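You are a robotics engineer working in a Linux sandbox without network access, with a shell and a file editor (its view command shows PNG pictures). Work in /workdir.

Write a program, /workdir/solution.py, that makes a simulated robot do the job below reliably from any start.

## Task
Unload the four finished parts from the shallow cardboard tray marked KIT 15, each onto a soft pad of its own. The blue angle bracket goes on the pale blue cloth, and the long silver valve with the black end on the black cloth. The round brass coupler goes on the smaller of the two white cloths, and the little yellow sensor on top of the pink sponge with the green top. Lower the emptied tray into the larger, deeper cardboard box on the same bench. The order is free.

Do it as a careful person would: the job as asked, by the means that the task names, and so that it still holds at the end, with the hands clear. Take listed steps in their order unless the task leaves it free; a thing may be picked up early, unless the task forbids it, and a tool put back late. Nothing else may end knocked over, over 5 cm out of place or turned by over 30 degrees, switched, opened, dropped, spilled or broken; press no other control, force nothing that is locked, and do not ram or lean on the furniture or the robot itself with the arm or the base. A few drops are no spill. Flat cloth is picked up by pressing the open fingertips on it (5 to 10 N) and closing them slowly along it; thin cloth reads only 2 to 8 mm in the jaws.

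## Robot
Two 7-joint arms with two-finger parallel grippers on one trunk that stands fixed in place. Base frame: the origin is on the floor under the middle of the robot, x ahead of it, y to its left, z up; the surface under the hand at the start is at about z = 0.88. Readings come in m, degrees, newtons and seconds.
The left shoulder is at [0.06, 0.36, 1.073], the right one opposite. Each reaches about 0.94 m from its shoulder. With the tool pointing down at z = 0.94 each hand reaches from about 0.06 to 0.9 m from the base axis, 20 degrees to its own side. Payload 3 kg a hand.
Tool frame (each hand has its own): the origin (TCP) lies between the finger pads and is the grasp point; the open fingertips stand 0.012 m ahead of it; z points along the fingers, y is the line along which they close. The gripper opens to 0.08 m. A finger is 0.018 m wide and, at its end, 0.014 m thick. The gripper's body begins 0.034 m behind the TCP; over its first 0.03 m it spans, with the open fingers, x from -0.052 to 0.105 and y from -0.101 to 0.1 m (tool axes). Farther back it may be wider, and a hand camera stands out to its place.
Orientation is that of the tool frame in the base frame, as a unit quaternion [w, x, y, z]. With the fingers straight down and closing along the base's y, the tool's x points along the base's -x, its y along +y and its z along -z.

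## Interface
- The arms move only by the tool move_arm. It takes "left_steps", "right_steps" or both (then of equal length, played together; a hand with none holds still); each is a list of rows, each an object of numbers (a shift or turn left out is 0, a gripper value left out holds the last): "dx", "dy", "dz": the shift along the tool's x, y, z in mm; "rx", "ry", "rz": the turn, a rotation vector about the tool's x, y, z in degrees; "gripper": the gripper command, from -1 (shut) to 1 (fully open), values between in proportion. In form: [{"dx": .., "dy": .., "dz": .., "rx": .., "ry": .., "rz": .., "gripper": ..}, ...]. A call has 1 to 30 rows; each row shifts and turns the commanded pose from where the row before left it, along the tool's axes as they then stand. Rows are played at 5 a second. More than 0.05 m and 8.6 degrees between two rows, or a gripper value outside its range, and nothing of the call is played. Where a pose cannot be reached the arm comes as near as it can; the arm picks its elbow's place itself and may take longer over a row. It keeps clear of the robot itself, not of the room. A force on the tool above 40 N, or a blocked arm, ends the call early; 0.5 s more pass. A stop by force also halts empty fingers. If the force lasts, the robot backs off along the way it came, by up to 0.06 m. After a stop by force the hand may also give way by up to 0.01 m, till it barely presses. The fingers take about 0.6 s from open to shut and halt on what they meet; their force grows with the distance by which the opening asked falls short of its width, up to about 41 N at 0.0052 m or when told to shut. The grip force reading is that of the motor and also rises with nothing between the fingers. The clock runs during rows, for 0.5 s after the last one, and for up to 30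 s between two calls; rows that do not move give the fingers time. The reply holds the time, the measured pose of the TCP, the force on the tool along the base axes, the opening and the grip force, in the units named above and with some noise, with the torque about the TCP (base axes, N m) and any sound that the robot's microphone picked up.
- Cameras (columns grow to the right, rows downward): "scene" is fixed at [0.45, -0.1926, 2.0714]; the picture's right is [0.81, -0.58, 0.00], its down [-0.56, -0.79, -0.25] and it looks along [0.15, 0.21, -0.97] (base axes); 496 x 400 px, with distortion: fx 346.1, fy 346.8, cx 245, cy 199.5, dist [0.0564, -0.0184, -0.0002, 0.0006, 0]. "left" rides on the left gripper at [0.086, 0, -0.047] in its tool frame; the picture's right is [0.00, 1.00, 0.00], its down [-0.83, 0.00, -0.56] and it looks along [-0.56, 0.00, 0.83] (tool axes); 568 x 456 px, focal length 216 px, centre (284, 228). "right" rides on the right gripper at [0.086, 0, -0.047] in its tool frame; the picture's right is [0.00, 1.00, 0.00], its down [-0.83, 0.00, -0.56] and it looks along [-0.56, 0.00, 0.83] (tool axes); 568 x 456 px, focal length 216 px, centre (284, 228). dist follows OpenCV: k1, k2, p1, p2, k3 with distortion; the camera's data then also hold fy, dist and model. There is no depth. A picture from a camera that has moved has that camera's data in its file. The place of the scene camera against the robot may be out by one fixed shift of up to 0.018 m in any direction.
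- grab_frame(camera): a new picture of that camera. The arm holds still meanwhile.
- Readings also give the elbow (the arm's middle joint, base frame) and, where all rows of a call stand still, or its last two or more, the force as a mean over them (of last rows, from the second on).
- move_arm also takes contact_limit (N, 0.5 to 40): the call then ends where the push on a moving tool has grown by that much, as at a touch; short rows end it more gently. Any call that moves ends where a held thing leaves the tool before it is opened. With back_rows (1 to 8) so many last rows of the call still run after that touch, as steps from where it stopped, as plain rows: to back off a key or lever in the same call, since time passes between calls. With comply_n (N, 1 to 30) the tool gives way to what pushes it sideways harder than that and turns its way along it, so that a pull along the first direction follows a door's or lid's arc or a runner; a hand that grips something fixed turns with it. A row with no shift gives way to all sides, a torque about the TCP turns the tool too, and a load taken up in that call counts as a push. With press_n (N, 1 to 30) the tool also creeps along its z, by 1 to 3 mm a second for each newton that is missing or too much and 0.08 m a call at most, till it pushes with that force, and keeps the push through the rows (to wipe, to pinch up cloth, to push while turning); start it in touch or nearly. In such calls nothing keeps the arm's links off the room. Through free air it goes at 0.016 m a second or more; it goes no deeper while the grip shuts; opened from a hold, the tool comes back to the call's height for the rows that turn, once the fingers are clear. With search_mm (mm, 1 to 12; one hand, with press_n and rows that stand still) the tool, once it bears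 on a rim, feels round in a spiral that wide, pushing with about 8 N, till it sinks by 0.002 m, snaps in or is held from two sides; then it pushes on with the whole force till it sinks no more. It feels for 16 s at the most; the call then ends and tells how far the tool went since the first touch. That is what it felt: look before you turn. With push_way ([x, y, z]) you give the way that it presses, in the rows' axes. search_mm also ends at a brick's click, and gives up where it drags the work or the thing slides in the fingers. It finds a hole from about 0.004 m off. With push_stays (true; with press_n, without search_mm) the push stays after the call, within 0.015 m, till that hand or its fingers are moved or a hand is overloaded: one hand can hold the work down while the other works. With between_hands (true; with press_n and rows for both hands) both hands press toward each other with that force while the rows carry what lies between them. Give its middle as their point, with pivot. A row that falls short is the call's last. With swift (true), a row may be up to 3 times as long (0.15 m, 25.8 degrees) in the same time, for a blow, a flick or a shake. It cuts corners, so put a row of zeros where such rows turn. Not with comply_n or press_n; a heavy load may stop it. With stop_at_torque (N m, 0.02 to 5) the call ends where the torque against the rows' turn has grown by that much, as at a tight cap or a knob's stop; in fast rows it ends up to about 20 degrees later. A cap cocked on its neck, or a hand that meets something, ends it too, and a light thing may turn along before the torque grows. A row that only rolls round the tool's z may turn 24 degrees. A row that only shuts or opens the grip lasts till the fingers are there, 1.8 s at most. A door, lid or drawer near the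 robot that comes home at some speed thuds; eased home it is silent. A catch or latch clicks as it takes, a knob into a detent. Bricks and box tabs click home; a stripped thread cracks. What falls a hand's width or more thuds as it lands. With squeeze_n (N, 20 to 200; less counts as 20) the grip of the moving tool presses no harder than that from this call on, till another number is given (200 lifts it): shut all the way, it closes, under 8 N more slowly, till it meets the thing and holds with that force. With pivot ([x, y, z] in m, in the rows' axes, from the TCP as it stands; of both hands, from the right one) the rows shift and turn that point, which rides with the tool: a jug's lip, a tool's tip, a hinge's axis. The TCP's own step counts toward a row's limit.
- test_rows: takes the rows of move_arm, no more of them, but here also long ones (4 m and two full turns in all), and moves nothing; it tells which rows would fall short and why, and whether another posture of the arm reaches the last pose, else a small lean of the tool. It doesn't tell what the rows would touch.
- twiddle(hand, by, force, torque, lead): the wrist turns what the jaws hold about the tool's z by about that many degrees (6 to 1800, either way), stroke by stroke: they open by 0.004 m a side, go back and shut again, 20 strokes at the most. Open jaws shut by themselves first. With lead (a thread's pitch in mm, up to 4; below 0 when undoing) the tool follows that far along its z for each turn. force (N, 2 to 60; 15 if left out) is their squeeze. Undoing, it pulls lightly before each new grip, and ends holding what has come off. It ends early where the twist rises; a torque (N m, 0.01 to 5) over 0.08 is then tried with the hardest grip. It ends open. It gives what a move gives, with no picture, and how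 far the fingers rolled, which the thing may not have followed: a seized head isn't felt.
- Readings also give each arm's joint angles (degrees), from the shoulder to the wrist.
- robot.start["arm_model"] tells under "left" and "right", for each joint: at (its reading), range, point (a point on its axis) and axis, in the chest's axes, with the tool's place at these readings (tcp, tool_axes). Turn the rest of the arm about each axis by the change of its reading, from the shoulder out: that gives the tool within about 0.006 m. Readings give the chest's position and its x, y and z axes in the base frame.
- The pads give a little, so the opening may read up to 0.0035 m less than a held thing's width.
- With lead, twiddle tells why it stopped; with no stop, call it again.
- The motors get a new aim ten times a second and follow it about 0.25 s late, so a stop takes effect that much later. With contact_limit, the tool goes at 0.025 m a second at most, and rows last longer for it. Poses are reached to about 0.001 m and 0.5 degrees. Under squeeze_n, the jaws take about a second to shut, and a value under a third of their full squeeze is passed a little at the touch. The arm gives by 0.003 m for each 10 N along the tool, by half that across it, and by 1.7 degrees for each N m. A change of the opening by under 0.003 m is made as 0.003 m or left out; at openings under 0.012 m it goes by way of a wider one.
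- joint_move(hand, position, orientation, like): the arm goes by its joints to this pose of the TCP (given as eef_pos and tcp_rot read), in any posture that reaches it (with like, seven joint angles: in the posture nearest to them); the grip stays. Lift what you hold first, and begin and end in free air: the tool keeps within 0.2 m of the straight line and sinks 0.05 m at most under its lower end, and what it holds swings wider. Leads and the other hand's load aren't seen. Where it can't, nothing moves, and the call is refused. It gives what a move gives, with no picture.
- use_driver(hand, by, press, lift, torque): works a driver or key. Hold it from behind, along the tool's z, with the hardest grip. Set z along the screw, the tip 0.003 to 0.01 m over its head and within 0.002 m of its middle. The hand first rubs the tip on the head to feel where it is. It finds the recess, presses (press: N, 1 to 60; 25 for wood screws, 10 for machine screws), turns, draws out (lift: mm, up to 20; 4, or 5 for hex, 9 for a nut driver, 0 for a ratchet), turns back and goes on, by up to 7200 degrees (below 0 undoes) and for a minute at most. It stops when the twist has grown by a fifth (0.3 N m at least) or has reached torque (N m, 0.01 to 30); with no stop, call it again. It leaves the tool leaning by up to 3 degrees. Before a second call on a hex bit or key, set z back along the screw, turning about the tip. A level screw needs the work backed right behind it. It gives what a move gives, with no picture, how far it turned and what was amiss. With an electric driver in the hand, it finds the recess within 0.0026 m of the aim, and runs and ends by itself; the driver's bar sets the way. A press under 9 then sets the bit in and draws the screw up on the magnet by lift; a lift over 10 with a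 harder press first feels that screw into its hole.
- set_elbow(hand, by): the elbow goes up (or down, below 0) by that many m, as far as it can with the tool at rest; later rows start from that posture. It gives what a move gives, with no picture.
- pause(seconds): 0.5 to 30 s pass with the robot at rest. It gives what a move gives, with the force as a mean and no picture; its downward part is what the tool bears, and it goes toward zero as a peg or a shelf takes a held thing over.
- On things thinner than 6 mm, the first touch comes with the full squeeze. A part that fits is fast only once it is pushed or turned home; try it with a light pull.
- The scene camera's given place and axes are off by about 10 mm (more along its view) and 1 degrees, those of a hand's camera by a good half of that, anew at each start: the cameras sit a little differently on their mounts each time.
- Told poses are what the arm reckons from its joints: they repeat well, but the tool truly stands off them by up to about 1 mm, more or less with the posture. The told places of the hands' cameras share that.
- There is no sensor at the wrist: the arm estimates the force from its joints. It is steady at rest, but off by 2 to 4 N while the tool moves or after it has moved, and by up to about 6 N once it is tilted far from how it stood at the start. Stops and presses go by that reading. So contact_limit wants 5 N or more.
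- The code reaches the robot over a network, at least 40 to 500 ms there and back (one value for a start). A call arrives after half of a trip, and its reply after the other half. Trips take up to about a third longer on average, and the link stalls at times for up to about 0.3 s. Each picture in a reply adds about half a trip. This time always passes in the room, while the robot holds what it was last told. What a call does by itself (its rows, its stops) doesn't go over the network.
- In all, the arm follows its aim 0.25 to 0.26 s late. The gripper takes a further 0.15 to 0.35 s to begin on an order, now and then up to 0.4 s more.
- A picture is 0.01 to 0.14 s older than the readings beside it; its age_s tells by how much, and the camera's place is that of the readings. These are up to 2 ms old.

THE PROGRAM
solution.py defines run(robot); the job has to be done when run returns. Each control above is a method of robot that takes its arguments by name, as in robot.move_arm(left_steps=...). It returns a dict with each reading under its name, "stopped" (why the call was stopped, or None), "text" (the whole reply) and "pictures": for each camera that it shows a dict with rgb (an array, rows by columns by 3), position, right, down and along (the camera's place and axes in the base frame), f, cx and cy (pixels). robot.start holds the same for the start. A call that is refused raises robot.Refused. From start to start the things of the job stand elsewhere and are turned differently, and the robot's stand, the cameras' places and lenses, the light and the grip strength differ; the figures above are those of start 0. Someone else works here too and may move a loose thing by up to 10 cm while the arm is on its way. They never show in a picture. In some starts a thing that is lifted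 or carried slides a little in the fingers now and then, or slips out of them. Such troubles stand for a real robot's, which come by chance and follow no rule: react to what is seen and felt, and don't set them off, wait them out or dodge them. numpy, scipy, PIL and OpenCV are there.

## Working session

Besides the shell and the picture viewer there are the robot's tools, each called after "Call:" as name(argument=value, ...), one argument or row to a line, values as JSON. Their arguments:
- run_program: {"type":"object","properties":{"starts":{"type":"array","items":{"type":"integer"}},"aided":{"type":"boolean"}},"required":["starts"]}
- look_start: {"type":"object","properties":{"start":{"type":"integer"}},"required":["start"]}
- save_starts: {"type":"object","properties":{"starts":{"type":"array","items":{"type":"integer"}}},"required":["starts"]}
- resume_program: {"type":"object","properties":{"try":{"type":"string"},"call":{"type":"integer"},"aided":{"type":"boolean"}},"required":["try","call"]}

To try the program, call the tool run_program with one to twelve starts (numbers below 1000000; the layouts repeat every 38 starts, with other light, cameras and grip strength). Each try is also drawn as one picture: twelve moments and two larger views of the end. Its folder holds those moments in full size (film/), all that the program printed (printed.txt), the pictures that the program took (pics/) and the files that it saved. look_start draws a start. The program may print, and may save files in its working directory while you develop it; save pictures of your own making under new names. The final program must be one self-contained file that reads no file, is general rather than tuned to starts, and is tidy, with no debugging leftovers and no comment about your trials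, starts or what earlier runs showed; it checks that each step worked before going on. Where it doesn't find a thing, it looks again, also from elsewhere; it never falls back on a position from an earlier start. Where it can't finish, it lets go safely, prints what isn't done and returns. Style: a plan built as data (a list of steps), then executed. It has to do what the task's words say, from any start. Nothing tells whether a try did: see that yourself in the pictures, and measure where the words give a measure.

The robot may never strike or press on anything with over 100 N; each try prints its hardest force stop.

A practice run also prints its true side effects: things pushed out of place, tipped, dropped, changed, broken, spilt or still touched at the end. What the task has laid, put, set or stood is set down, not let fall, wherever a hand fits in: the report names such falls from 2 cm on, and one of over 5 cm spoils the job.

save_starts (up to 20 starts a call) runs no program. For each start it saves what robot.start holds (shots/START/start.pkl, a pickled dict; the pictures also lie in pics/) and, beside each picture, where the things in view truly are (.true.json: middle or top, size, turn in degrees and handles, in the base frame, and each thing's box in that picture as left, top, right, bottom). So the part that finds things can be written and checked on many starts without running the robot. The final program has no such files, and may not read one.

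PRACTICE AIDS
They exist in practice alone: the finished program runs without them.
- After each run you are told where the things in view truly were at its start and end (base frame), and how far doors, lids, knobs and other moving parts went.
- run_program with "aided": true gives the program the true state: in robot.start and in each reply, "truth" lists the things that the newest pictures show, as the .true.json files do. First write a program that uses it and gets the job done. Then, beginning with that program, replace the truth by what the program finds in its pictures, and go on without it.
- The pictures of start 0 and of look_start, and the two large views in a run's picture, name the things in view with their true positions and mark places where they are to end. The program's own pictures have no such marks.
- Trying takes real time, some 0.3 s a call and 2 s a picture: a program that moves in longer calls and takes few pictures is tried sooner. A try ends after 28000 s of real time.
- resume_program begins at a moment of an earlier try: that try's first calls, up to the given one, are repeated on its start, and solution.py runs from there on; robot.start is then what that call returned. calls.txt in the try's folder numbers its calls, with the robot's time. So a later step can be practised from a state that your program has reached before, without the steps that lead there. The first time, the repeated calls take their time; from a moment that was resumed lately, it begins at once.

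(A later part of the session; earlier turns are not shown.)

View /workdir/tmp/a.png

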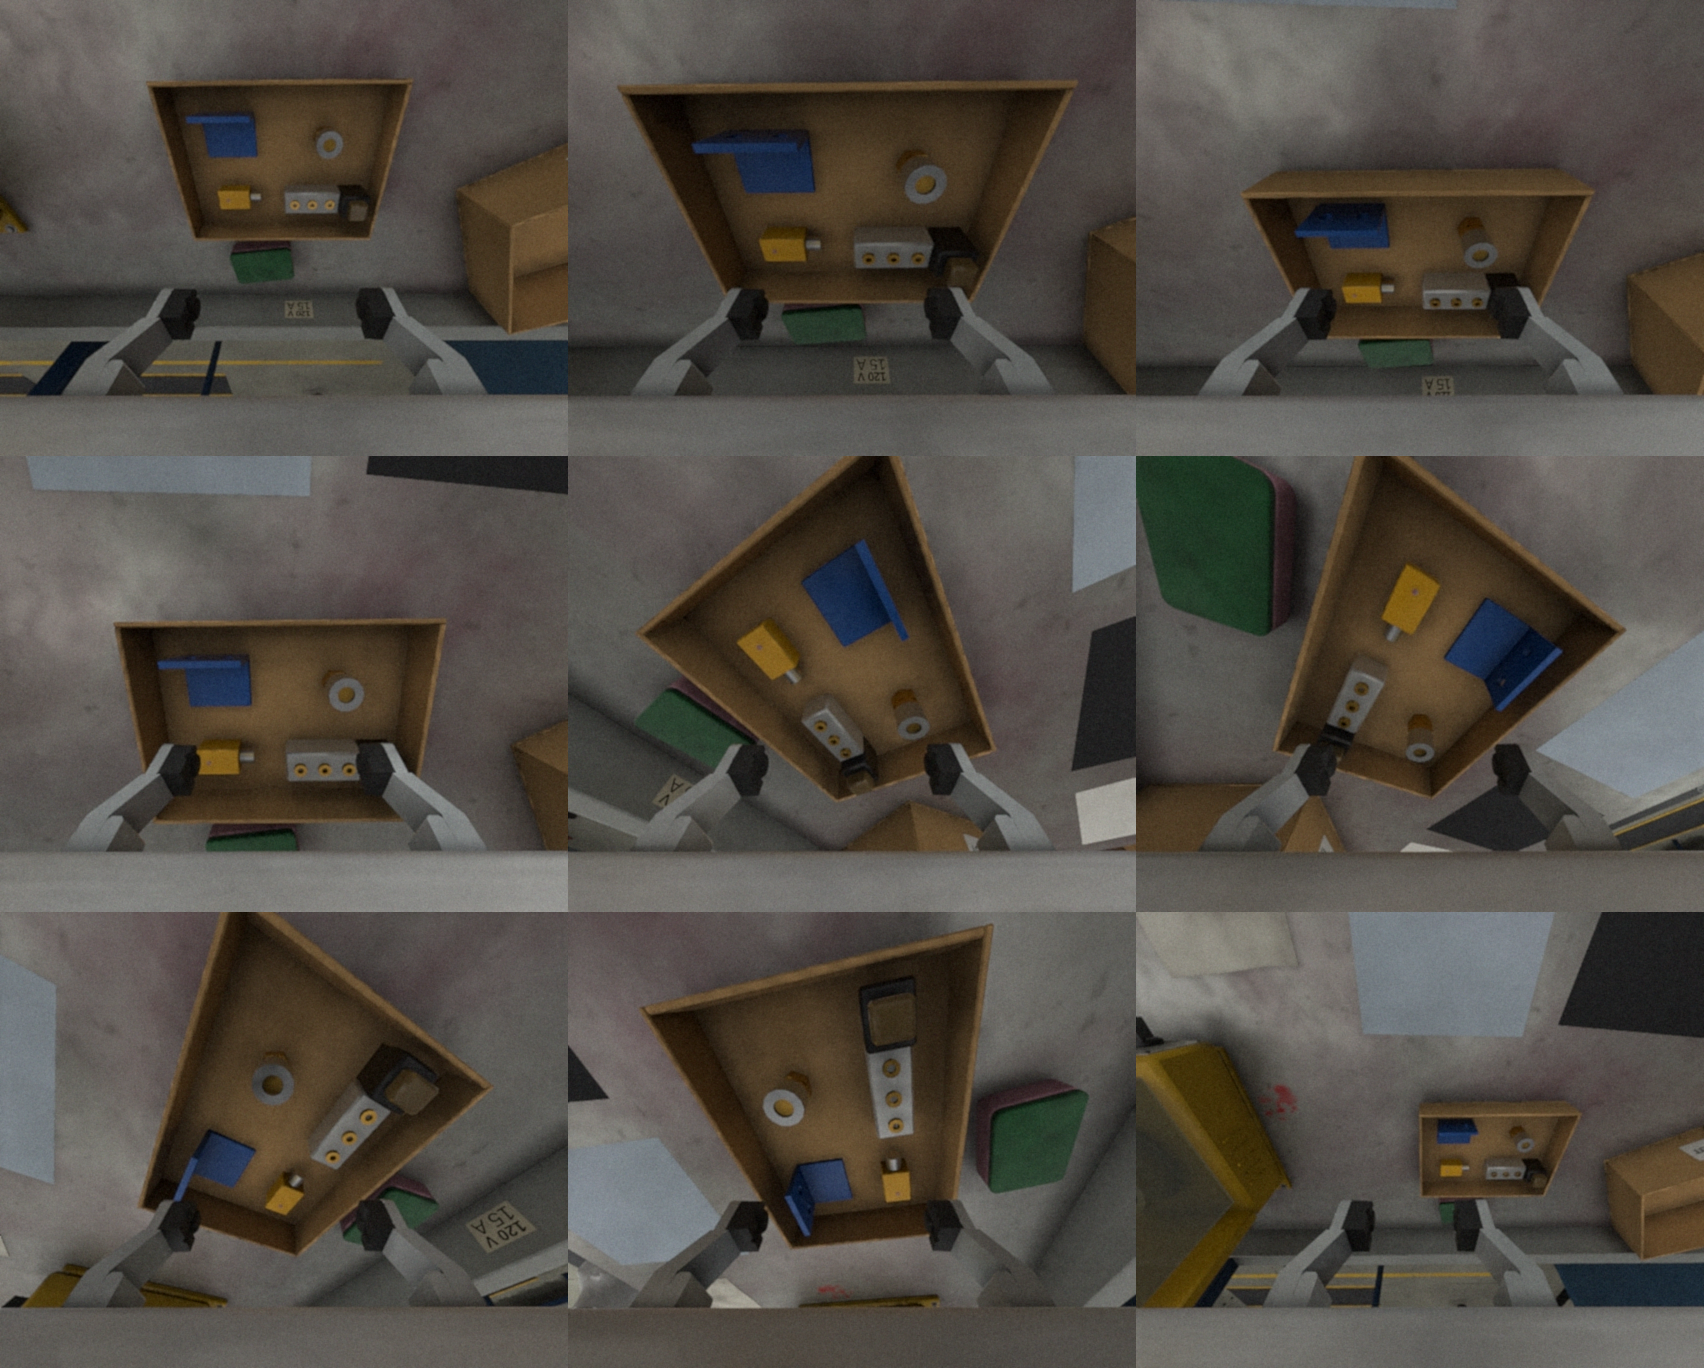

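View /workdir/tmp/b.png

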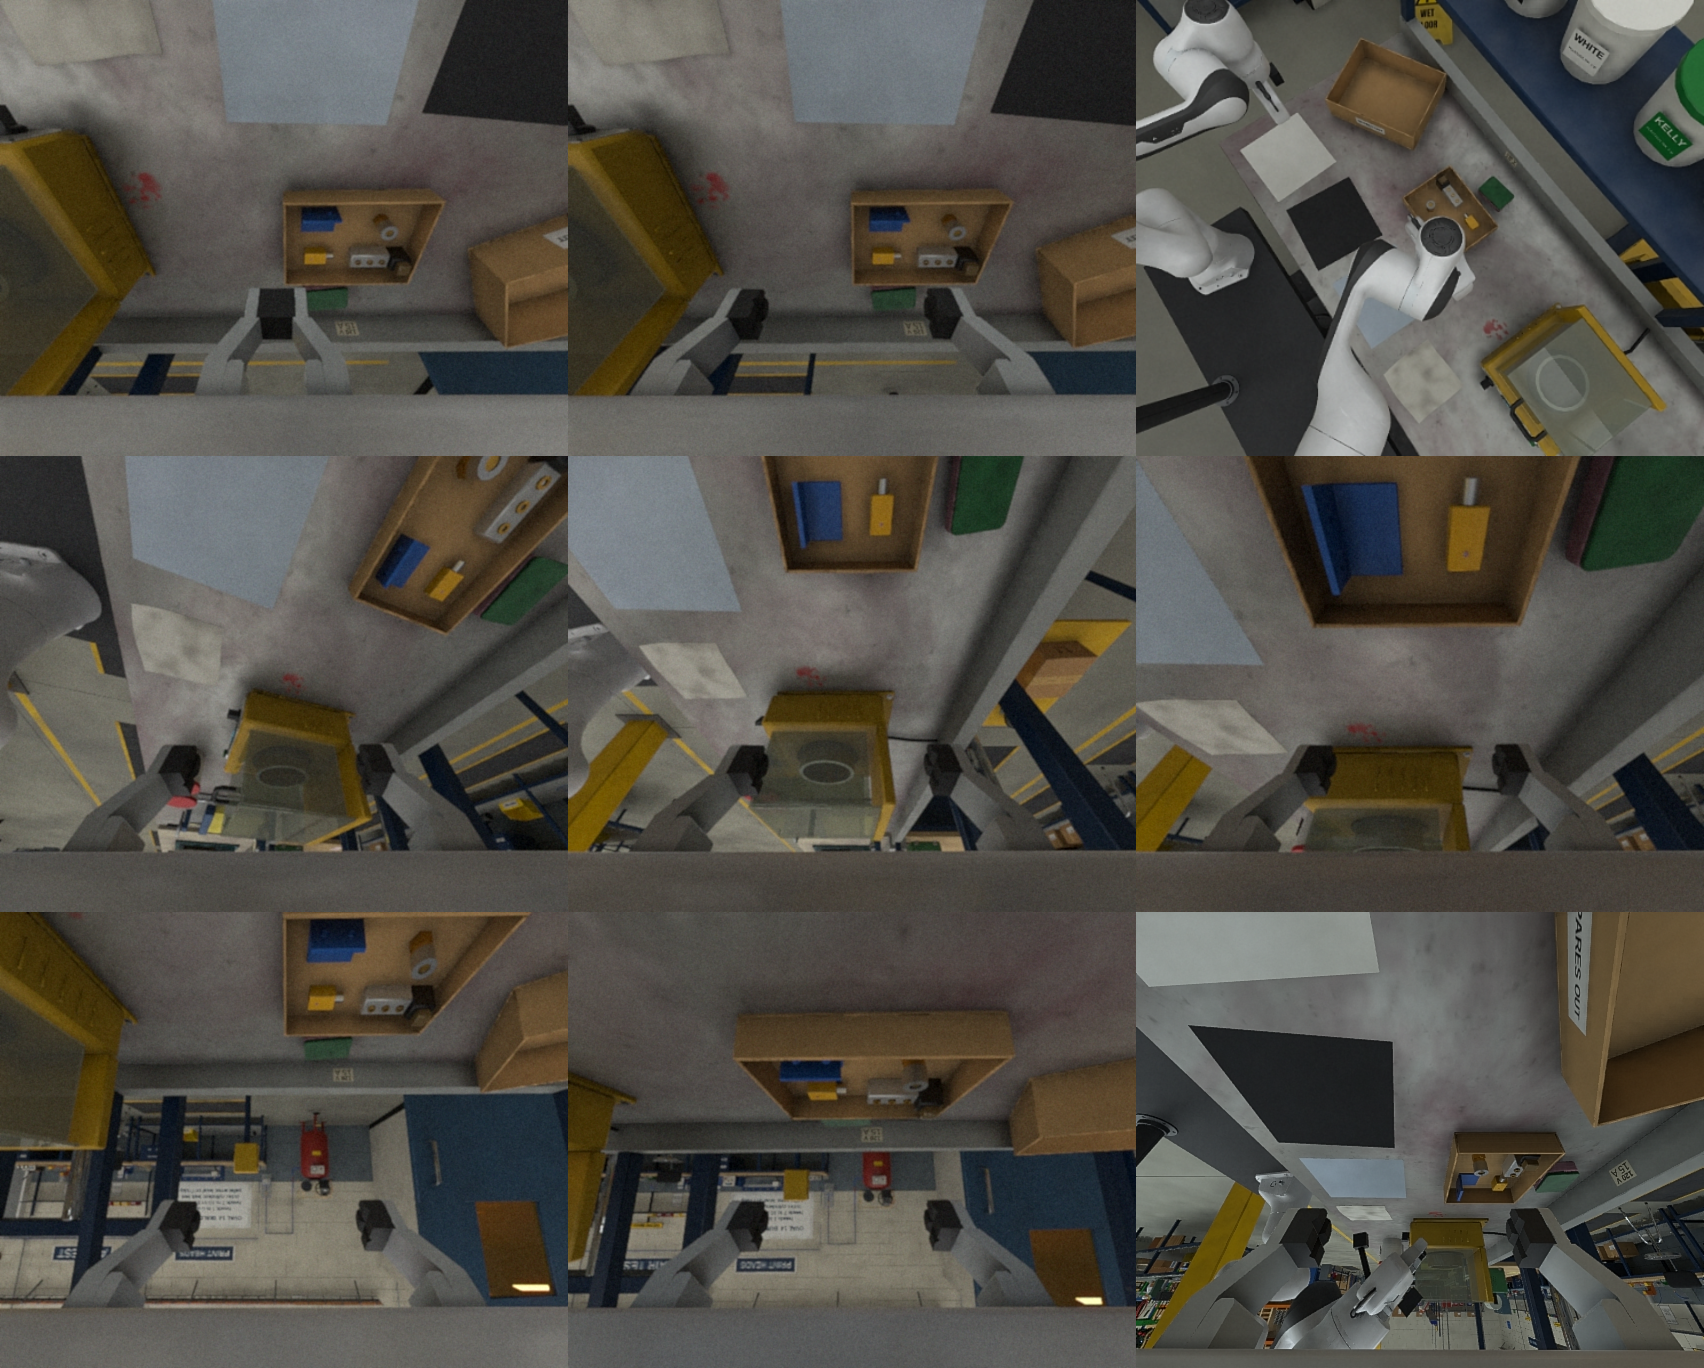

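```bash
cd /workdir; cat > dev/util.py <<'E'
import pickle,json,numpy as np,cv2
from scipy.spatial.transform import Rotation as Rot
def load(s): return pickle.load(open(f'/workdir/shots/{s}/start.pkl','rb'))
def truth(s):
    T={}
    for c in ['scene','left','right']:
        for t in json.load(open(f'/workdir/shots/{s}/pics/000_{c}.true.json'))['things']:
            T[(t['name'],tuple(t['centre']))]=t
    return list(T.values())
def q2R(q): return Rot.from_quat([q[1],q[2],q[3],q[0]]).as_matrix()
def crop(rgb,x0,y0,x1,y1,k=5,gain=1.0,grid=10):
    im=np.clip(rgb[y0:y1,x0:x1,::-1].astype(float)*gain,0,255).astype(np.uint8)
    im=cv2.resize(im,None,fx=k,fy=k,interpolation=cv2.INTER_CUBIC)
    if grid:
      for x in range((x0//grid+1)*grid,x1,grid):
        X=int((x-x0+.5)*k); cv2.line(im,(X,0),(X,6),(0,255,255),1)
        if x%(2*grid)==0: cv2.putText(im,str(x),(X-12,18),0,0.4,(0,255,255),1)
      for y in range((y0//grid+1)*grid,y1,grid):
        Y=int((y-y0+.5)*k); cv2.line(im,(0,Y),(6,Y),(0,255,255),1); cv2.putText(im,str(y),(8,Y+4),0,0.4,(0,255,255),1)
    return im
E
python3 - <<'E'
import sys; sys.path.insert(0,'/workdir/dev')
from util import *
for s in range(8):
    d=load(s)
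    for h in('left','right'):
        p=d['pictures'][h]; R=q2R(d[h+'_tcp_rot'])
        print(s,h,np.round(R.T@(p['position']-d[h+'_eef_pos']),4),np.round(R.T@p['along'],4),np.round(R.T@p['right'],4),p['f'],p['cx'],p['cy'])
ims=[crop(load(s)['pictures'][h]['rgb'],100,275,460,420,4,1.5) for s,h in[(1,'right'),(3,'left')]]
cv2.imwrite('/workdir/tmp/a.png',np.vstack(ims))
E
```

```text
0 left [ 0.0851  0.0006 -0.0473] [-0.5623  0.0012  0.8269] [ 1.6e-03  1.0e+00 -4.0e-04] 216.4 284.0 228.0
0 right [ 0.0868  0.0001 -0.0473] [-0.5619  0.0013  0.8272] [ 2.e-03  1.e+00 -3.e-04] 216.4 284.0 228.0
1 left [ 0.0864  0.0004 -0.047 ] [-5.632e-01 -3.000e-04  8.263e-01] [-7.e-04  1.e+00 -2.e-04] 216.4 284.0 228.0
1 right [ 0.0854 -0.0005 -0.047 ] [-5.633e-01  1.000e-04  8.263e-01] [-5.e-04  1.e+00 -6.e-04] 216.4 284.0 228.0
2 left [ 0.0861 -0.0002 -0.0473] [-5.630e-01  4.000e-04  8.265e-01] [-3.e-04  1.e+00 -7.e-04] 216.4 284.0 228.0
2 right [ 0.0849 -0.0001 -0.047 ] [-5.633e-01 -6.000e-04  8.263e-01] [-1.e-03  1.e+00  1.e-04] 216.4 284.0 228.0
3 left [ 0.0853 -0.0001 -0.0471] [-5.614e-01  1.000e-04  8.275e-01] [9.e-04 1.e+00 6.e-04] 216.4 284.0 228.0
3 right [ 0.0864  0.0005 -0.0473] [-5.618e-01  4.000e-04  8.272e-01] [ 6.e-04  1.e+00 -1.e-04] 216.4 284.0 228.0
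4 left [ 0.0856  0.0008 -0.0472] [-0.5629  0.0018  0.8265] [ 0.0013  1.     -0.0014] 216.4 284.0 228.0
4 right [ 0.0867 -0.0009 -0.0471] [-0.5633  0.002   0.8263] [ 0.0014  1.     -0.0015] 216.4 284.0 228.0
5 left [ 0.0852  0.0004 -0.0471] [-0.5618 -0.0012  0.8274] [0.     1.     0.0016] 216.4 284.0 228.0
5 right [ 0.0866 -0.0002 -0.0473] [-5.613e-01 -4.000e-04  8.276e-01] [7.e-04 1.e+00 9.e-04] 216.4 284.0 228.0
6 left [ 0.0863  0.0005 -0.0469] [-0.5617 -0.0012  0.8273] [-1.7e-03  1.0e+00  2.0e-04] 216.4 284.0 228.0
6 right [ 0.0853 -0.0006 -0.0469] [-0.5613 -0.0009  0.8277] [-1.7e-03  1.0e+00 -1.0e-04] 216.4 284.0 228.0
7 left [ 0.0854  0.0002 -0.0474] [-0.5635 -0.0009  0.8261] [3.0e-04 1.0e+00 1.2e-03] 216.4 284.0 228.0
7 right [ 0.0865  0.     -0.0475] [-5.625e-01  1.000e-04  8.268e-01] [0.0017 1.     0.001 ] 216.4 284.0 228.0
```

View /workdir/tmp/a.png

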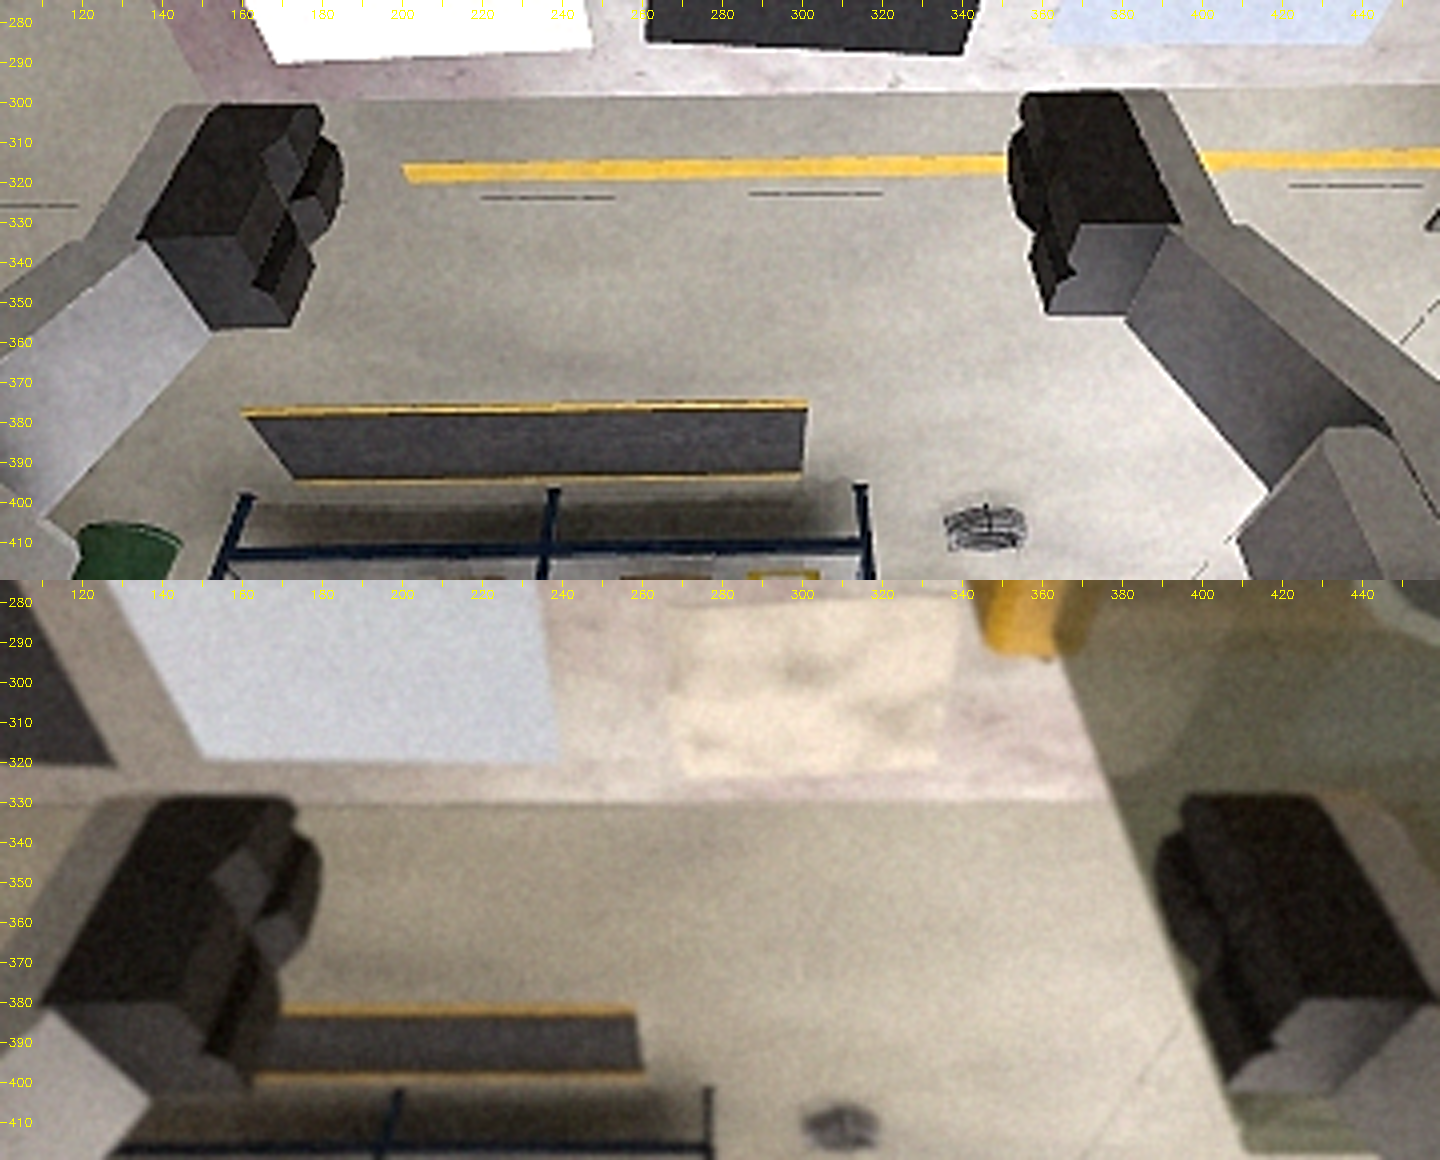

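```bash
cd /workdir; cat >> dev/util.py <<'E'
from scipy.optimize import least_squares
def camR(p): return np.stack([p['right'],p['down'],p['along']],1)
def proj(p,P,e=np.zeros(6)):
    R=camR(p); c=np.array(p['position'])+R@e[:3]; R=R@Rot.from_rotvec(e[3:]).as_matrix()
    q=(np.asarray(P,float)-c)@R; x=q[...,:2]/q[...,2:]
    if 'dist' in p:
        k1,k2,p1,p2,k3=p['dist']; r2=(x**2).sum(-1,keepdims=True); a,b=x[...,:1],x[...,1:]
        x=x*(1+k1*r2+k2*r2**2+k3*r2**3)+np.concatenate([2*p1*a*b+p2*(r2+2*a*a),p1*(r2+2*b*b)+2*p2*a*b],-1)
    return x*[p['f'],p.get('fy',p['f'])]+[p['cx'],p['cy']]
def corners(t):
    if 'size' in t:
        g=np.array([[a,b,c] for a in(-.5,.5) for b in(-.5,.5) for c in(-.5,.5)])*t['size']
        P=g@Rot.from_euler('z',t['yaw'],degrees=True).as_matrix().T+t['centre']
        P[:,2]=np.where(g[:,2]<0,*t['foot_top_z']); return P
    return np.array(t['corners'])
def truecam(p,things):
    H,W=p['rgb'].shape[:2]
    ts=[t for t in things if t['name'] in('test square','kit box','shipping box','angle bracket','solenoid valve','proximity sensor','air coupler') and 'box' in t]
    def res(e):
        r=[]
        for t in ts:
            u=proj(p,corners(t),e); b=np.array(t['box'],float)
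            m=np.r_[u.min(0),u.max(0)]; ok=(b>1)&(b<[W-1,H-1,W-1,H-1])
            w=1 if t['name'] in('test square','kit box','shipping box') else 0.3
            r+=list(w*(m-b)[ok])
        return np.r_[r,e[:3]/0.03,e[3:]/0.03]
    s=least_squares(res,np.zeros(6),loss='soft_l1',f_scale=0.5,x_scale=0.01)
    return s.x,s.fun[:-6]
E
python3 - <<'E'
import sys; sys.path.insert(0,'/workdir/dev')
from util import *
np.set_printoptions(suppress=True,linewidth=200)
E={}
for s in range(28):
    d=load(s); o=f'{s:2d}'
    for h in('left','right','scene'):
        e,r=truecam(d['pictures'][h],json.load(open(f'/workdir/shots/{s}/pics/000_{h}.true.json'))['things'])
        E[s,h]=e
        o+=f" | {np.round(e[:3]*1000).astype(int)} {np.round(np.degrees(e[3:]),1)} n{len(r)} {np.median(abs(r)):.2f}"
    print(o)
pickle.dump(E,open('/workdir/tmp/E.pkl','wb'))
for h in ('left','right','scene'):
    a=np.array([E[s,h] for s in range(28)]); print(h,np.round(a.mean(0)*[1e3,1e3,1e3,57,57,57],1),np.round(a.std(0)*[1e3,1e3,1e3,57,57,57],1))
E
```

```text
 0 | [-5 26 -5] [2.6 0.4 0.2] n32 0.60 | [-3 62 -3] [7.7 0.2 0.8] n28 0.68 | [-3  1  4] [-1.3 -0.8  0. ] n36 0.27
 1 | [-3  4  0] [0.1 0.1 0.2] n31 0.20 | [ 22  31 -31] [ 2.7 -2.7  0.4] n28 2.37 | [-14 -40  33] [-1.4  1.   0.3] n32 0.20
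 2 | [-12  48  -3] [5.4 1.8 1. ] n29 0.64 | [ 0 53  0] [ 7.4 -0.2  0.5] n28 0.50 | [ -4 -13  25] [-0.4  0.4  0. ] n32 0.27
 3 | [-1  2 14] [0.  0.4 0.5] n25 0.27 | [ 3  6 -1] [ 0.2 -0.   0.8] n29 0.16 | [-17  29  -1] [0.8 0.7 0.4] n32 0.26
 4 | [ -3  14 -16] [ 2.4  0.5 -0.2] n32 0.44 | [ 9  7 -7] [ 0.4  0.2 -0.4] n31 0.25 | [ -9 -11  17] [-0.   0.3 -0.1] n36 0.26
 5 | [-4 17 -3] [1.9 0.1 0.1] n32 0.30 | [7 5 0] [0.1 0.  0.5] n28 0.23 | [-3 -5  8] [ 0.  -0.2  1.4] n35 0.26
 6 | [ 0 38  3] [3.5 0.4 0.2] n32 0.39 | [-7  0 -8] [-0.3 -0.2 -0. ] n28 0.30 | [-13   4  -2] [0.2 0.1 0.1] n36 0.34
 7 | [-1  0  6] [ 0.7 -0.8 -0.1] n30 0.16 | [ 4 -1 -2] [ 0.1 -0.7 -0.5] n30 0.24 | [-16 -20  -2] [-0.8 -0.4  0.6] n32 0.17
 8 | [ 9  4 -5] [ 0.3  0.4 -0.2] n25 0.35 | [ 14   7 -16] [ 1.2 -2.2  0.1] n30 0.44 | [ -4 -22  10] [ 0.5 -0.3  0.5] n32 0.21
 9 | [ 2 33 -5] [3.  0.1 0.8] n32 0.40 | [ 3 26 -7] [ 2.5 -0.  -0.1] n28 0.46 | [ 18 -62   7] [-3.7 -1.4 -0.6] n36 0.29
10 | [ 0 35 19] [ 4.2 -0.2 -0.2] n29 0.65 | [-13  63   5] [ 6.1  1.2 -0.1] n28 0.51 | [ -1 -19  26] [-0.3 -0.7  0.5] n32 0.28
11 | [ -7  -1 -15] [0.1 0.1 0.6] n32 0.14 | [-5 -5  0] [-0.5  0.5 -0.2] n30 0.25 | [  2 -27  19] [-0.5 -1.2 -0.5] n32 0.15
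12 | [10  2  0] [ 0.2 -0.4  0.6] n31 0.31 | [ 3 -5  2] [0.  0.  0.3] n30 0.14 | [12  1 10] [-0.4 -0.3  0.2] n31 0.32
13 | [10  8 -1] [ 1.3 -0.6  0. ] n31 0.32 | [ 22  11 -12] [ 1.1 -4.2 -0.7] n31 0.68 | [  7  -2 -13] [-0.   0.5 -0.1] n32 0.33
14 | [ 5  4 -3] [ 0.2 -0.4  0.4] n31 0.39 | [-1 -2 -3] [0.1 0.6 0. ] n32 0.16 | [ 3 -2  2] [-0.1  0.4  0.4] n32 0.16
15 | [-2  0  6] [0.7 0.4 0.2] n32 0.25 | [-1 18 -2] [ 2.1 -0.4 -0. ] n28 0.17 | [  5 -14  10] [-0.3 -1.2  0.6] n36 0.28
16 | [49 13  1] [ 0.5 -5.6  0.7] n31 1.38 | [ 16   8 -29] [ 1.2 -2.3  0.4] n30 0.69 | [ 35 -16 -10] [-0.7 -0.8  1. ] n32 0.46
17 | [12 14 10] [ 1.2 -1.3  0.6] n31 0.43 | [ 0 10 -7] [ 0.7  0.  -0.2] n32 0.16 | [ 3  1 26] [ 0.7  1.1 -0.2] n32 0.20
18 | [-4  0  0] [-0.2 -0.   0.1] n32 0.19 | [  0  -2 -14] [ 0.6  0.2 -0.5] n29 0.23 | [6 1 6] [ 0.2 -0.8  0.8] n32 0.15
19 | [-2  1  3] [ 0.   0.4 -0.1] n31 0.23 | [-1  3 -5] [ 0.6 -0.2 -0.6] n31 0.12 | [ 1 -1 18] [0.5 0.2 0.7] n32 0.33
20 | [48 21  7] [ 1.3 -4.   0.2] n31 0.93 | [ 27  12 -23] [ 0.4 -3.5 -1.4] n29 1.24 | [ 1 -6 -7] [0.7 0.4 0.2] n32 0.28
21 | [51 32  1] [ 3.  -4.5  0.7] n31 1.18 | [-5 -6  3] [-0.3 -0.1  0.6] n32 0.17 | [ -5 -11  14] [-0.   1.   0.2] n31 0.18
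22 | [  2  35 -28] [3.  0.5 0.4] n29 0.51 | [ 2  6 -1] [ 1.1 -1.   0.3] n28 0.41 | [  9 -12   7] [-0.2 -1.   1.2] n32 0.27
23 | [ 22   7 -15] [ 0.3 -2.   0. ] n35 0.30 | [  7   2 -10] [ 0.5 -0.   0.4] n33 0.25 | [ -3 -34  17] [-1.2  0.1  0.5] n36 0.25
24 | [13 13  6] [ 0.4 -0.6  0.4] n31 0.35 | [-1 -5  5] [ 0.1 -0.1 -0.4] n26 0.27 | [ 9 -9  4] [-0.4 -0.3 -0.2] n32 0.30
25 | [29 13  0] [ 1.2 -1.8  1. ] n31 0.73 | [-1  2 -6] [-0.1  0.6  0. ] n30 0.09 | [6 8 7] [0.1 0.2 0. ] n31 0.38
26 | [ 0 -2  2] [ 0.6  0.4 -0.3] n31 0.29 | [ -5   8 -13] [-0.2 -0.  -1.1] n32 0.15 | [-11  20  -2] [-0.2  0.2 -0.6] n32 0.22
27 | [ 2 -2 -2] [ 0.4 -0.9  0.2] n28 0.20 | [  3   7 -11] [ 0.2  0.  -0.2] n30 0.27 | [-6  9 32] [-1.2 -0.2  0. ] n32 0.25
left [ 7.9 13.6 -0.9  1.4 -0.6  0.3] [16.7 14.2  9.3  1.4  1.6  0.4]
right [ 3.5 11.5 -7.1  1.3 -0.5 -0. ] [ 9.2 18.8  9.   2.2  1.3  0.5]
scene [ 0.3 -8.9  9.5 -0.3 -0.1  0.3] [10.7 17.8 11.8  0.9  0.7  0.5]
```

```bash
cd /workdir; cat >> dev/util.py <<'E'
from scipy.ndimage import map_coordinates
def edgecam(p,things,e0=np.zeros(6),ranges=(14,9,6,4,3,2)):
    H,W=p['rgb'].shape[:2]
    A=[];B=[];K=[]
    for t in things:
        if t['name']=='test square': C=np.array(t['corners'])+[0,0,.0005]; k=0
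        elif t['name'] in('kit box','shipping box'):
            c=corners(t); C=c[[1,3,7,5]]; k=1
        else: continue
        ctr=C.mean(0)
        for i in range(4):
            a,b=C[i],C[(i+1)%4]; n=(a+b)/2-ctr; n/=np.linalg.norm(n)
            low=k==1 and n@(np.array(p['position'])-a)>0
            if low and n@(np.array(p['position'])-a)<0.03: continue
            for s in np.linspace(.08,.92,12):
                x=a+s*(b-a)
                if low: x[2]=0.88
                A.append(x);B.append(x+n*0.002);K.append((b-a)*0.01)
    A,B,K=map(np.array,(A,B,K))
    im=cv2.GaussianBlur(np.log(p['rgb'].astype(np.float32)+12),(0,0),0.8)
    F=np.dstack([im.mean(2)*0.7,(im[...,0]-im[...,2])*1.5])
    e=e0.copy()
    for L in ranges:
        u=proj(p,A,e); t=proj(p,A+K,e)-u; t/=np.linalg.norm(t,axis=1)[:,None]; n=np.c_[t[:,1],-t[:,0]]
        ok=((A-p['position'])@p['along']>0.05)&(u[:,0]>3)&(u[:,0]<W-4)&(u[:,1]>3)&(u[:,1]<(H-4 if 'dist' in p else 285))
        s=np.arange(-L-1,L+1.01,.25); S=u[:,None]+s[None,:,None]*n[:,None]
        v=np.stack([sum(map_coordinates(F[...,c],[S[...,1]+o*t[:,None,1],S[...,0]+o*t[:,None,0]],order=1,mode='nearest') for o in(-2,0,2))/3 for c in range(2)],-1)
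        g=np.linalg.norm(v[:,8:]-v[:,:-8],axis=-1); j=g.argmax(1); d=s[4:-4][j]; ok&=(g.max(1)>0.06)&(abs(d)<L)
        tg=u+d[:,None]*n
        f=lambda e:np.r_[((proj(p,A[ok],e)-tg[ok])*n[ok]).sum(1),e[:3]/0.008,e[3:]/0.008]
        r=least_squares(f,e,loss='cauchy',f_scale=max(.5,L/5),x_scale=0.01); e=r.x
    return e,r.fun[:-6]
E
python3 - <<'E'
import sys; sys.path.insert(0,'/workdir/dev')
from util import *
np.set_printoptions(suppress=True,linewidth=200)
E={}
for s in range(28):
    d=load(s); o=f'{s:2d}'
    for h in('left','right','scene'):
        e,r=edgecam(d['pictures'][h],truth(s))
        E[s,h]=e
        o+=f" | {np.round(e[:3]*1000).astype(int)} {np.round(np.degrees(e[3:]),1)} n{len(r)} {np.median(abs(r)):.2f}"
    if s<12: print(o)
pickle.dump(E,open('/workdir/tmp/E.pkl','wb'))
for h in ('left','right','scene'):
    a=np.array([E[s,h] for s in range(28)]); print(h,np.round(a.mean(0)*[1e3,1e3,1e3,57,57,57],1),np.round(a.std(0)*[1e3,1e3,1e3,57,57,57],1),np.round(abs(a).max(0)*[1e3,1e3,1e3,57,57,57],1))
# overlay pad model
ims=[]
for s,h in[(1,'right'),(3,'left'),(7,'left'),(18,'right')]:
    d=load(s);p=d['pictures'][h];R=q2R(d[h+'_tcp_rot'])
    im=crop(p['rgb'],100,265,470,410,2,1.6,0)
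    for sg in(-1,1):
        P=np.array([[x,sg*y,z] for x in(-.0088,.0088) for y in(.04,.048) for z in(-.0065,.012)])@R.T+d[h+'_eef_pos']
        u=(proj(p,P,E[s,h])-[100,265]+.5)*2
        cv2.polylines(im,[cv2.convexHull(u.astype(np.int32))],True,(0,255,0),1)
    ims.append(im)
cv2.imwrite('/workdir/tmp/a.png',np.vstack([np.hstack(ims[:2]),np.hstack(ims[2:])]))
E
```

```text
 0 | [5 3 0] [-0.2 -0.7  0. ] n159 0.26 | [  8   3 -17] [-0.5 -1.   0.2] n97 0.29 | [-21   7   2] [-1.   0.1 -0.1] n217 0.23
 1 | [ 18  25 -24] [ 2.3 -0.2  0.4] n90 0.42 | [7 7 0] [0.4 0.3 0.8] n110 0.25 | [ -1 -12  34] [0.  0.3 0.5] n146 0.24
 2 | [ 2 -4 -4] [-0.1  0.4 -0.2] n139 0.49 | [ 10  -3 -14] [-0.4 -0.8 -0.7] n103 0.28 | [-15  -4  14] [-0.   1.   0.1] n172 0.31
 3 | [ 6 12 21] [ 1.1 -0.6  0.6] n61 0.21 | [-2 12  2] [0.6 0.7 0.8] n111 0.32 | [ 0 13  9] [-0.  -0.1  0.2] n171 0.25
 4 | [  3  -2 -16] [ 0.1 -0.1 -0.5] n167 0.28 | [ 14  -2 -14] [-0.8 -0.6 -0.3] n134 0.30 | [41 -3  9] [ 0.4 -2.1  0.1] n206 0.25
 5 | [ 6 -5 -2] [-0.7 -0.8 -0.2] n172 0.26 | [3 5 8] [-0.1  0.7  0.5] n109 0.19 | [-34  -7   0] [0.  1.3 0.9] n202 0.30
 6 | [5 6 2] [-0.5 -0.1  0. ] n162 0.31 | [-4 -9 -9] [-1.6 -0.5  0. ] n118 0.24 | [ 2 21 -4] [ 1.  -0.5  0.3] n195 0.28
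 7 | [ 2 -1  7] [ 0.4 -1.   0.2] n149 0.26 | [ 3  3 -1] [ 0.3 -0.5 -0.5] n103 0.27 | [-23 -46  -2] [-2.  -0.1  0.8] n167 0.25
 8 | [11  6 -4] [ 0.5  0.2 -0.2] n76 0.21 | [ 4  7 -6] [ 1.1 -0.9  0.1] n168 0.26 | [  0 -29   9] [ 0.1 -0.4  0.9] n155 0.19
 9 | [ 6  4 -4] [-0.9 -0.4  0.4] n159 0.27 | [  4   2 -10] [-0.7 -0.2  0.2] n105 0.25 | [-1 10 10] [-0.2 -0.3 -0.6] n179 0.32
10 | [ 6  3 11] [-0.1 -0.5 -0.2] n113 0.29 | [  4   4 -16] [-1.2 -0.6 -0.4] n94 0.22 | [ 27 -22  20] [-0.5 -1.8  1. ] n156 0.22
11 | [ -7   1 -15] [0.2 0.2 0.5] n144 0.26 | [-1 -2 -1] [-0.3  0.1 -0.4] n119 0.24 | [ -1 -23  15] [-0.4 -0.9 -0.7] n177 0.26
left [ 3.1  3.5 -2.6  0.2 -0.1 -0. ] [ 6.  10.7  9.4  0.9  0.6  0.5] [17.6 32.6 24.2  2.3  1.7  2.3]
right [ 3.2  4.6 -4.6  0.2 -0.2 -0.1] [4.9 5.8 8.1 0.7 0.6 0.5] [15.8 19.2 17.4  1.6  1.4  1. ]
scene [ 7.9  0.2  6.7  0.1 -0.4  0.3] [20.4 20.  10.8  0.8  0.8  0.5] [47.9 56.5 33.8  2.1  2.1  1. ]
```

View /workdir/tmp/a.png

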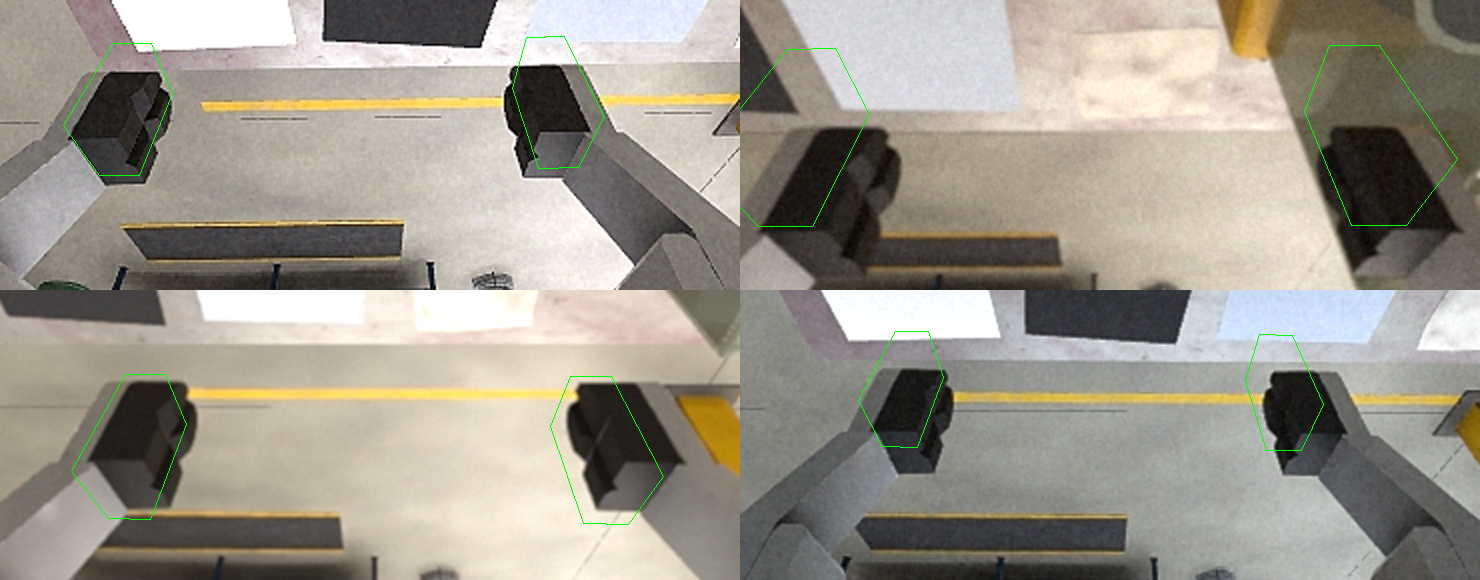

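```bash
cd /workdir; cat > dev/ba.py <<'E'
import sys; sys.path.insert(0,'/workdir/dev')
from util import *
np.set_printoptions(suppress=True,linewidth=200)
def feats(p):
    g=cv2.cvtColor(p['rgb'],cv2.COLOR_RGB2GRAY); g=cv2.normalize(cv2.GaussianBlur(g,(0,0),.6),None,0,255,cv2.NORM_MINMAX)
    m=np.zeros_like(g); m[:280]=255; m[:385,205:345]=255
    k,d=cv2.SIFT_create(contrastThreshold=0.01,enable_precise_upscale=True).detectAndCompute(g,m)
    return np.array([a.pt for a in k]),d
def rays(p,u,e):
    R=camR(p); c=np.array(p['position'])+R@e[:3]; R=R@Rot.from_rotvec(e[3:6]).as_matrix()
    x=(u-[p['cx']+e[7],p['cy']+e[8]])/(p['f']*(1+e[6])); x=x*(1+e[9]*(x**2).sum(1,keepdims=True))
    d=np.c_[x,np.ones(len(x))]@R.T
    return c,d/np.linalg.norm(d,axis=1)[:,None]
def ba(P,free):
    F=[feats(p) for p in P]; M=[]
    for i in range(len(P)):
        for j in range(i):
            if np.linalg.norm(P[i]['position']-P[j]['position'])<0.02: continue
            m=[(a.queryIdx,a.trainIdx) for a,b in cv2.BFMatcher().knnMatch(F[i][1],F[j][1],k=2) if a.distance<.75*b.distance]
            if len(m)>3: m=np.array(m); M.append([i,j,F[i][0][m[:,0]],F[j][0][m[:,1]]])
    def res(z):
        e=np.zeros(10); e[free]=z; r=[]
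        for i,j,a,b in M:
            c1,d1=rays(P[i],a,e); c2,d2=rays(P[j],b,e); t=(c2-c1)/np.linalg.norm(c2-c1)
            n1=np.cross(t,d1); n2=np.cross(t,d2)
            r.append((n1*d2).sum(1)/np.sqrt((n1**2).sum(1)+(n2**2).sum(1))*216)
        return np.concatenate(r)
    z=np.zeros(len(free))
    for sc in(4,1.5,.5): s=least_squares(res,z,loss='cauchy',f_scale=sc,x_scale=.01); z=s.x
    e=np.zeros(10); e[free]=z
    inl=abs(s.fun)<1.5; J=s.jac; cov=np.linalg.inv(J.T@J)*0.3**2; sd=np.zeros(10); sd[free]=np.sqrt(np.diag(cov))
    k=np.array([1e3]*3+[57.3]*3+[100,1,1,100])
    print(np.round(e*k,2),'\n   sd',np.round(sd*k,2),inl.sum(),len(inl),np.median(abs(s.fun[inl])))
    return e
if __name__=='__main__':
    L=pickle.load(open('/workdir/runs/003_start0/log.pkl','rb'))
    P=[r['pictures']['right'] for r in L if 'right' in r['pictures']]
    e=ba(P,list(range(6))); ba(P,list(range(7))); ba(P,list(range(10)))
    pickle.dump(e,open('/workdir/tmp/e0.pkl','wb'))
    for p in P[:9]:
        x,r=edgecam(p,truth(0),e[:6]); print(np.round(x*([1e3]*3+[57.3]*3),1),np.median(abs(r)))
E
python3 dev/ba.py
```

```text
Still running in the background as job /tmp/bash_jobs.1000/73c15dce4542 (pid 1376).
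```

```bash
cd /workdir; cat /tmp/bash_jobs.1000/73c15dce4542/stdout /tmp/bash_jobs.1000/73c15dce4542/stderr; cat /tmp/bash_jobs.1000/73c15dce4542/rc; top -bn1 | head -12
```

```text
[  4.35   3.87 -11.7   -0.04  -0.35   0.37   0.     0.     0.     0.  ] 
   sd [0.12 0.14 0.12 0.03 0.03 0.02 0.   0.   0.   0.  ] 903 4106 0.34751211764877116
[ 1.25189524e+09 -5.19657292e+08 -3.58721590e+08 -4.72800000e+01 -5.95500000e+01  2.70700000e+01  3.43419050e+08  0.00000000e+00  0.00000000e+00  0.00000000e+00] 
   sd [5.44105750e+11 2.50633951e+11 1.72090814e+11 2.05413000e+03 5.67193000e+03 1.03901400e+04 6.32088865e+10 0.00000000e+00 0.00000000e+00 0.00000000e+00] 4106 4106 1.598566851564298e-05
[ 8.38276385e+07 -6.33057767e+08 -5.11695314e+08 -5.08600000e+01 -6.68000000e+00  1.10000000e-01  2.10933579e+08 -5.33206000e+03 -4.93367000e+03 -1.41673870e+05] 
   sd [1.25496068e+11 1.55985416e+11 1.32870597e+11 2.41029000e+03 8.48464000e+03 5.76348000e+03 2.30009800e+10 7.80577985e+07 7.32033904e+07 2.97052704e+10] 4106 4106 2.4306458882361062e-05
[  6.2   2.3 -13.5  -0.2  -0.7   0.5] 0.26397412097533324
[  3.6   9.4 -14.5   0.6  -0.7   0.2] 0.23903946094618408
[  4.    6.3 -13.6   0.1  -0.8   0.1] 0.21928338170202014
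[  2.6   2.8 -13.8  -0.6  -0.6  -0. ] 0.21502339495374823
[  2.4   4.6 -12.3  -0.   -0.2   0.7] 0.1574638181626139
[  2.9   3.9 -11.9   0.2  -0.3   0.5] 0.031273824852787326
[  5.5   5.1 -13.5   0.1  -0.5   0.1] 0.1750514231965376
[  4.4   4.6 -11.7   0.1  -0.4   0.6] 0.2290851105840941
[  4.3   4.5 -12.4  -0.   -0.2   0.6] 0.15276197379739026
0
top - 07:14:20 up  1:39,  0 users,  load average: 0.00, 0.21, 0.45
Tasks: 78 total, 1 running, 77 sleep, 0 d-sleep, 0 stopped, 0 zombie
%Cpu(s):  2.4 us,  0.0 sy,  0.0 ni, 97.6 id,  0.0 wa,  0.0 hi,  0.0 si,  0.0 st 
MiB Mem :   3984.7 total,   3872.2 free,    210.5 used,     48.9 buff/cache     
MiB Swap:      0.0 total,      0.0 free,      0.0 used.   3774.3 avail Mem 

  PID USER      PR  NI    VIRT    RES    SHR S  %CPU  %MEM     TIME+ COMMAND
    1 root      10 -10   64524  12648  10076 S   0.0   0.3   0:11.12 process_a+
    2 root      20   0       0      0      0 S   0.0   0.0   0:00.00 kthreadd
    3 root      20   0       0      0      0 S   0.0   0.0   0:00.00 pool_work+
    4 root       0 -20       0      0      0 I   0.0   0.0   0:00.00 kworker/R+
    5 root       0 -20       0      0      0 I   0.0   0.0   0:00.00 kworker/R+
```

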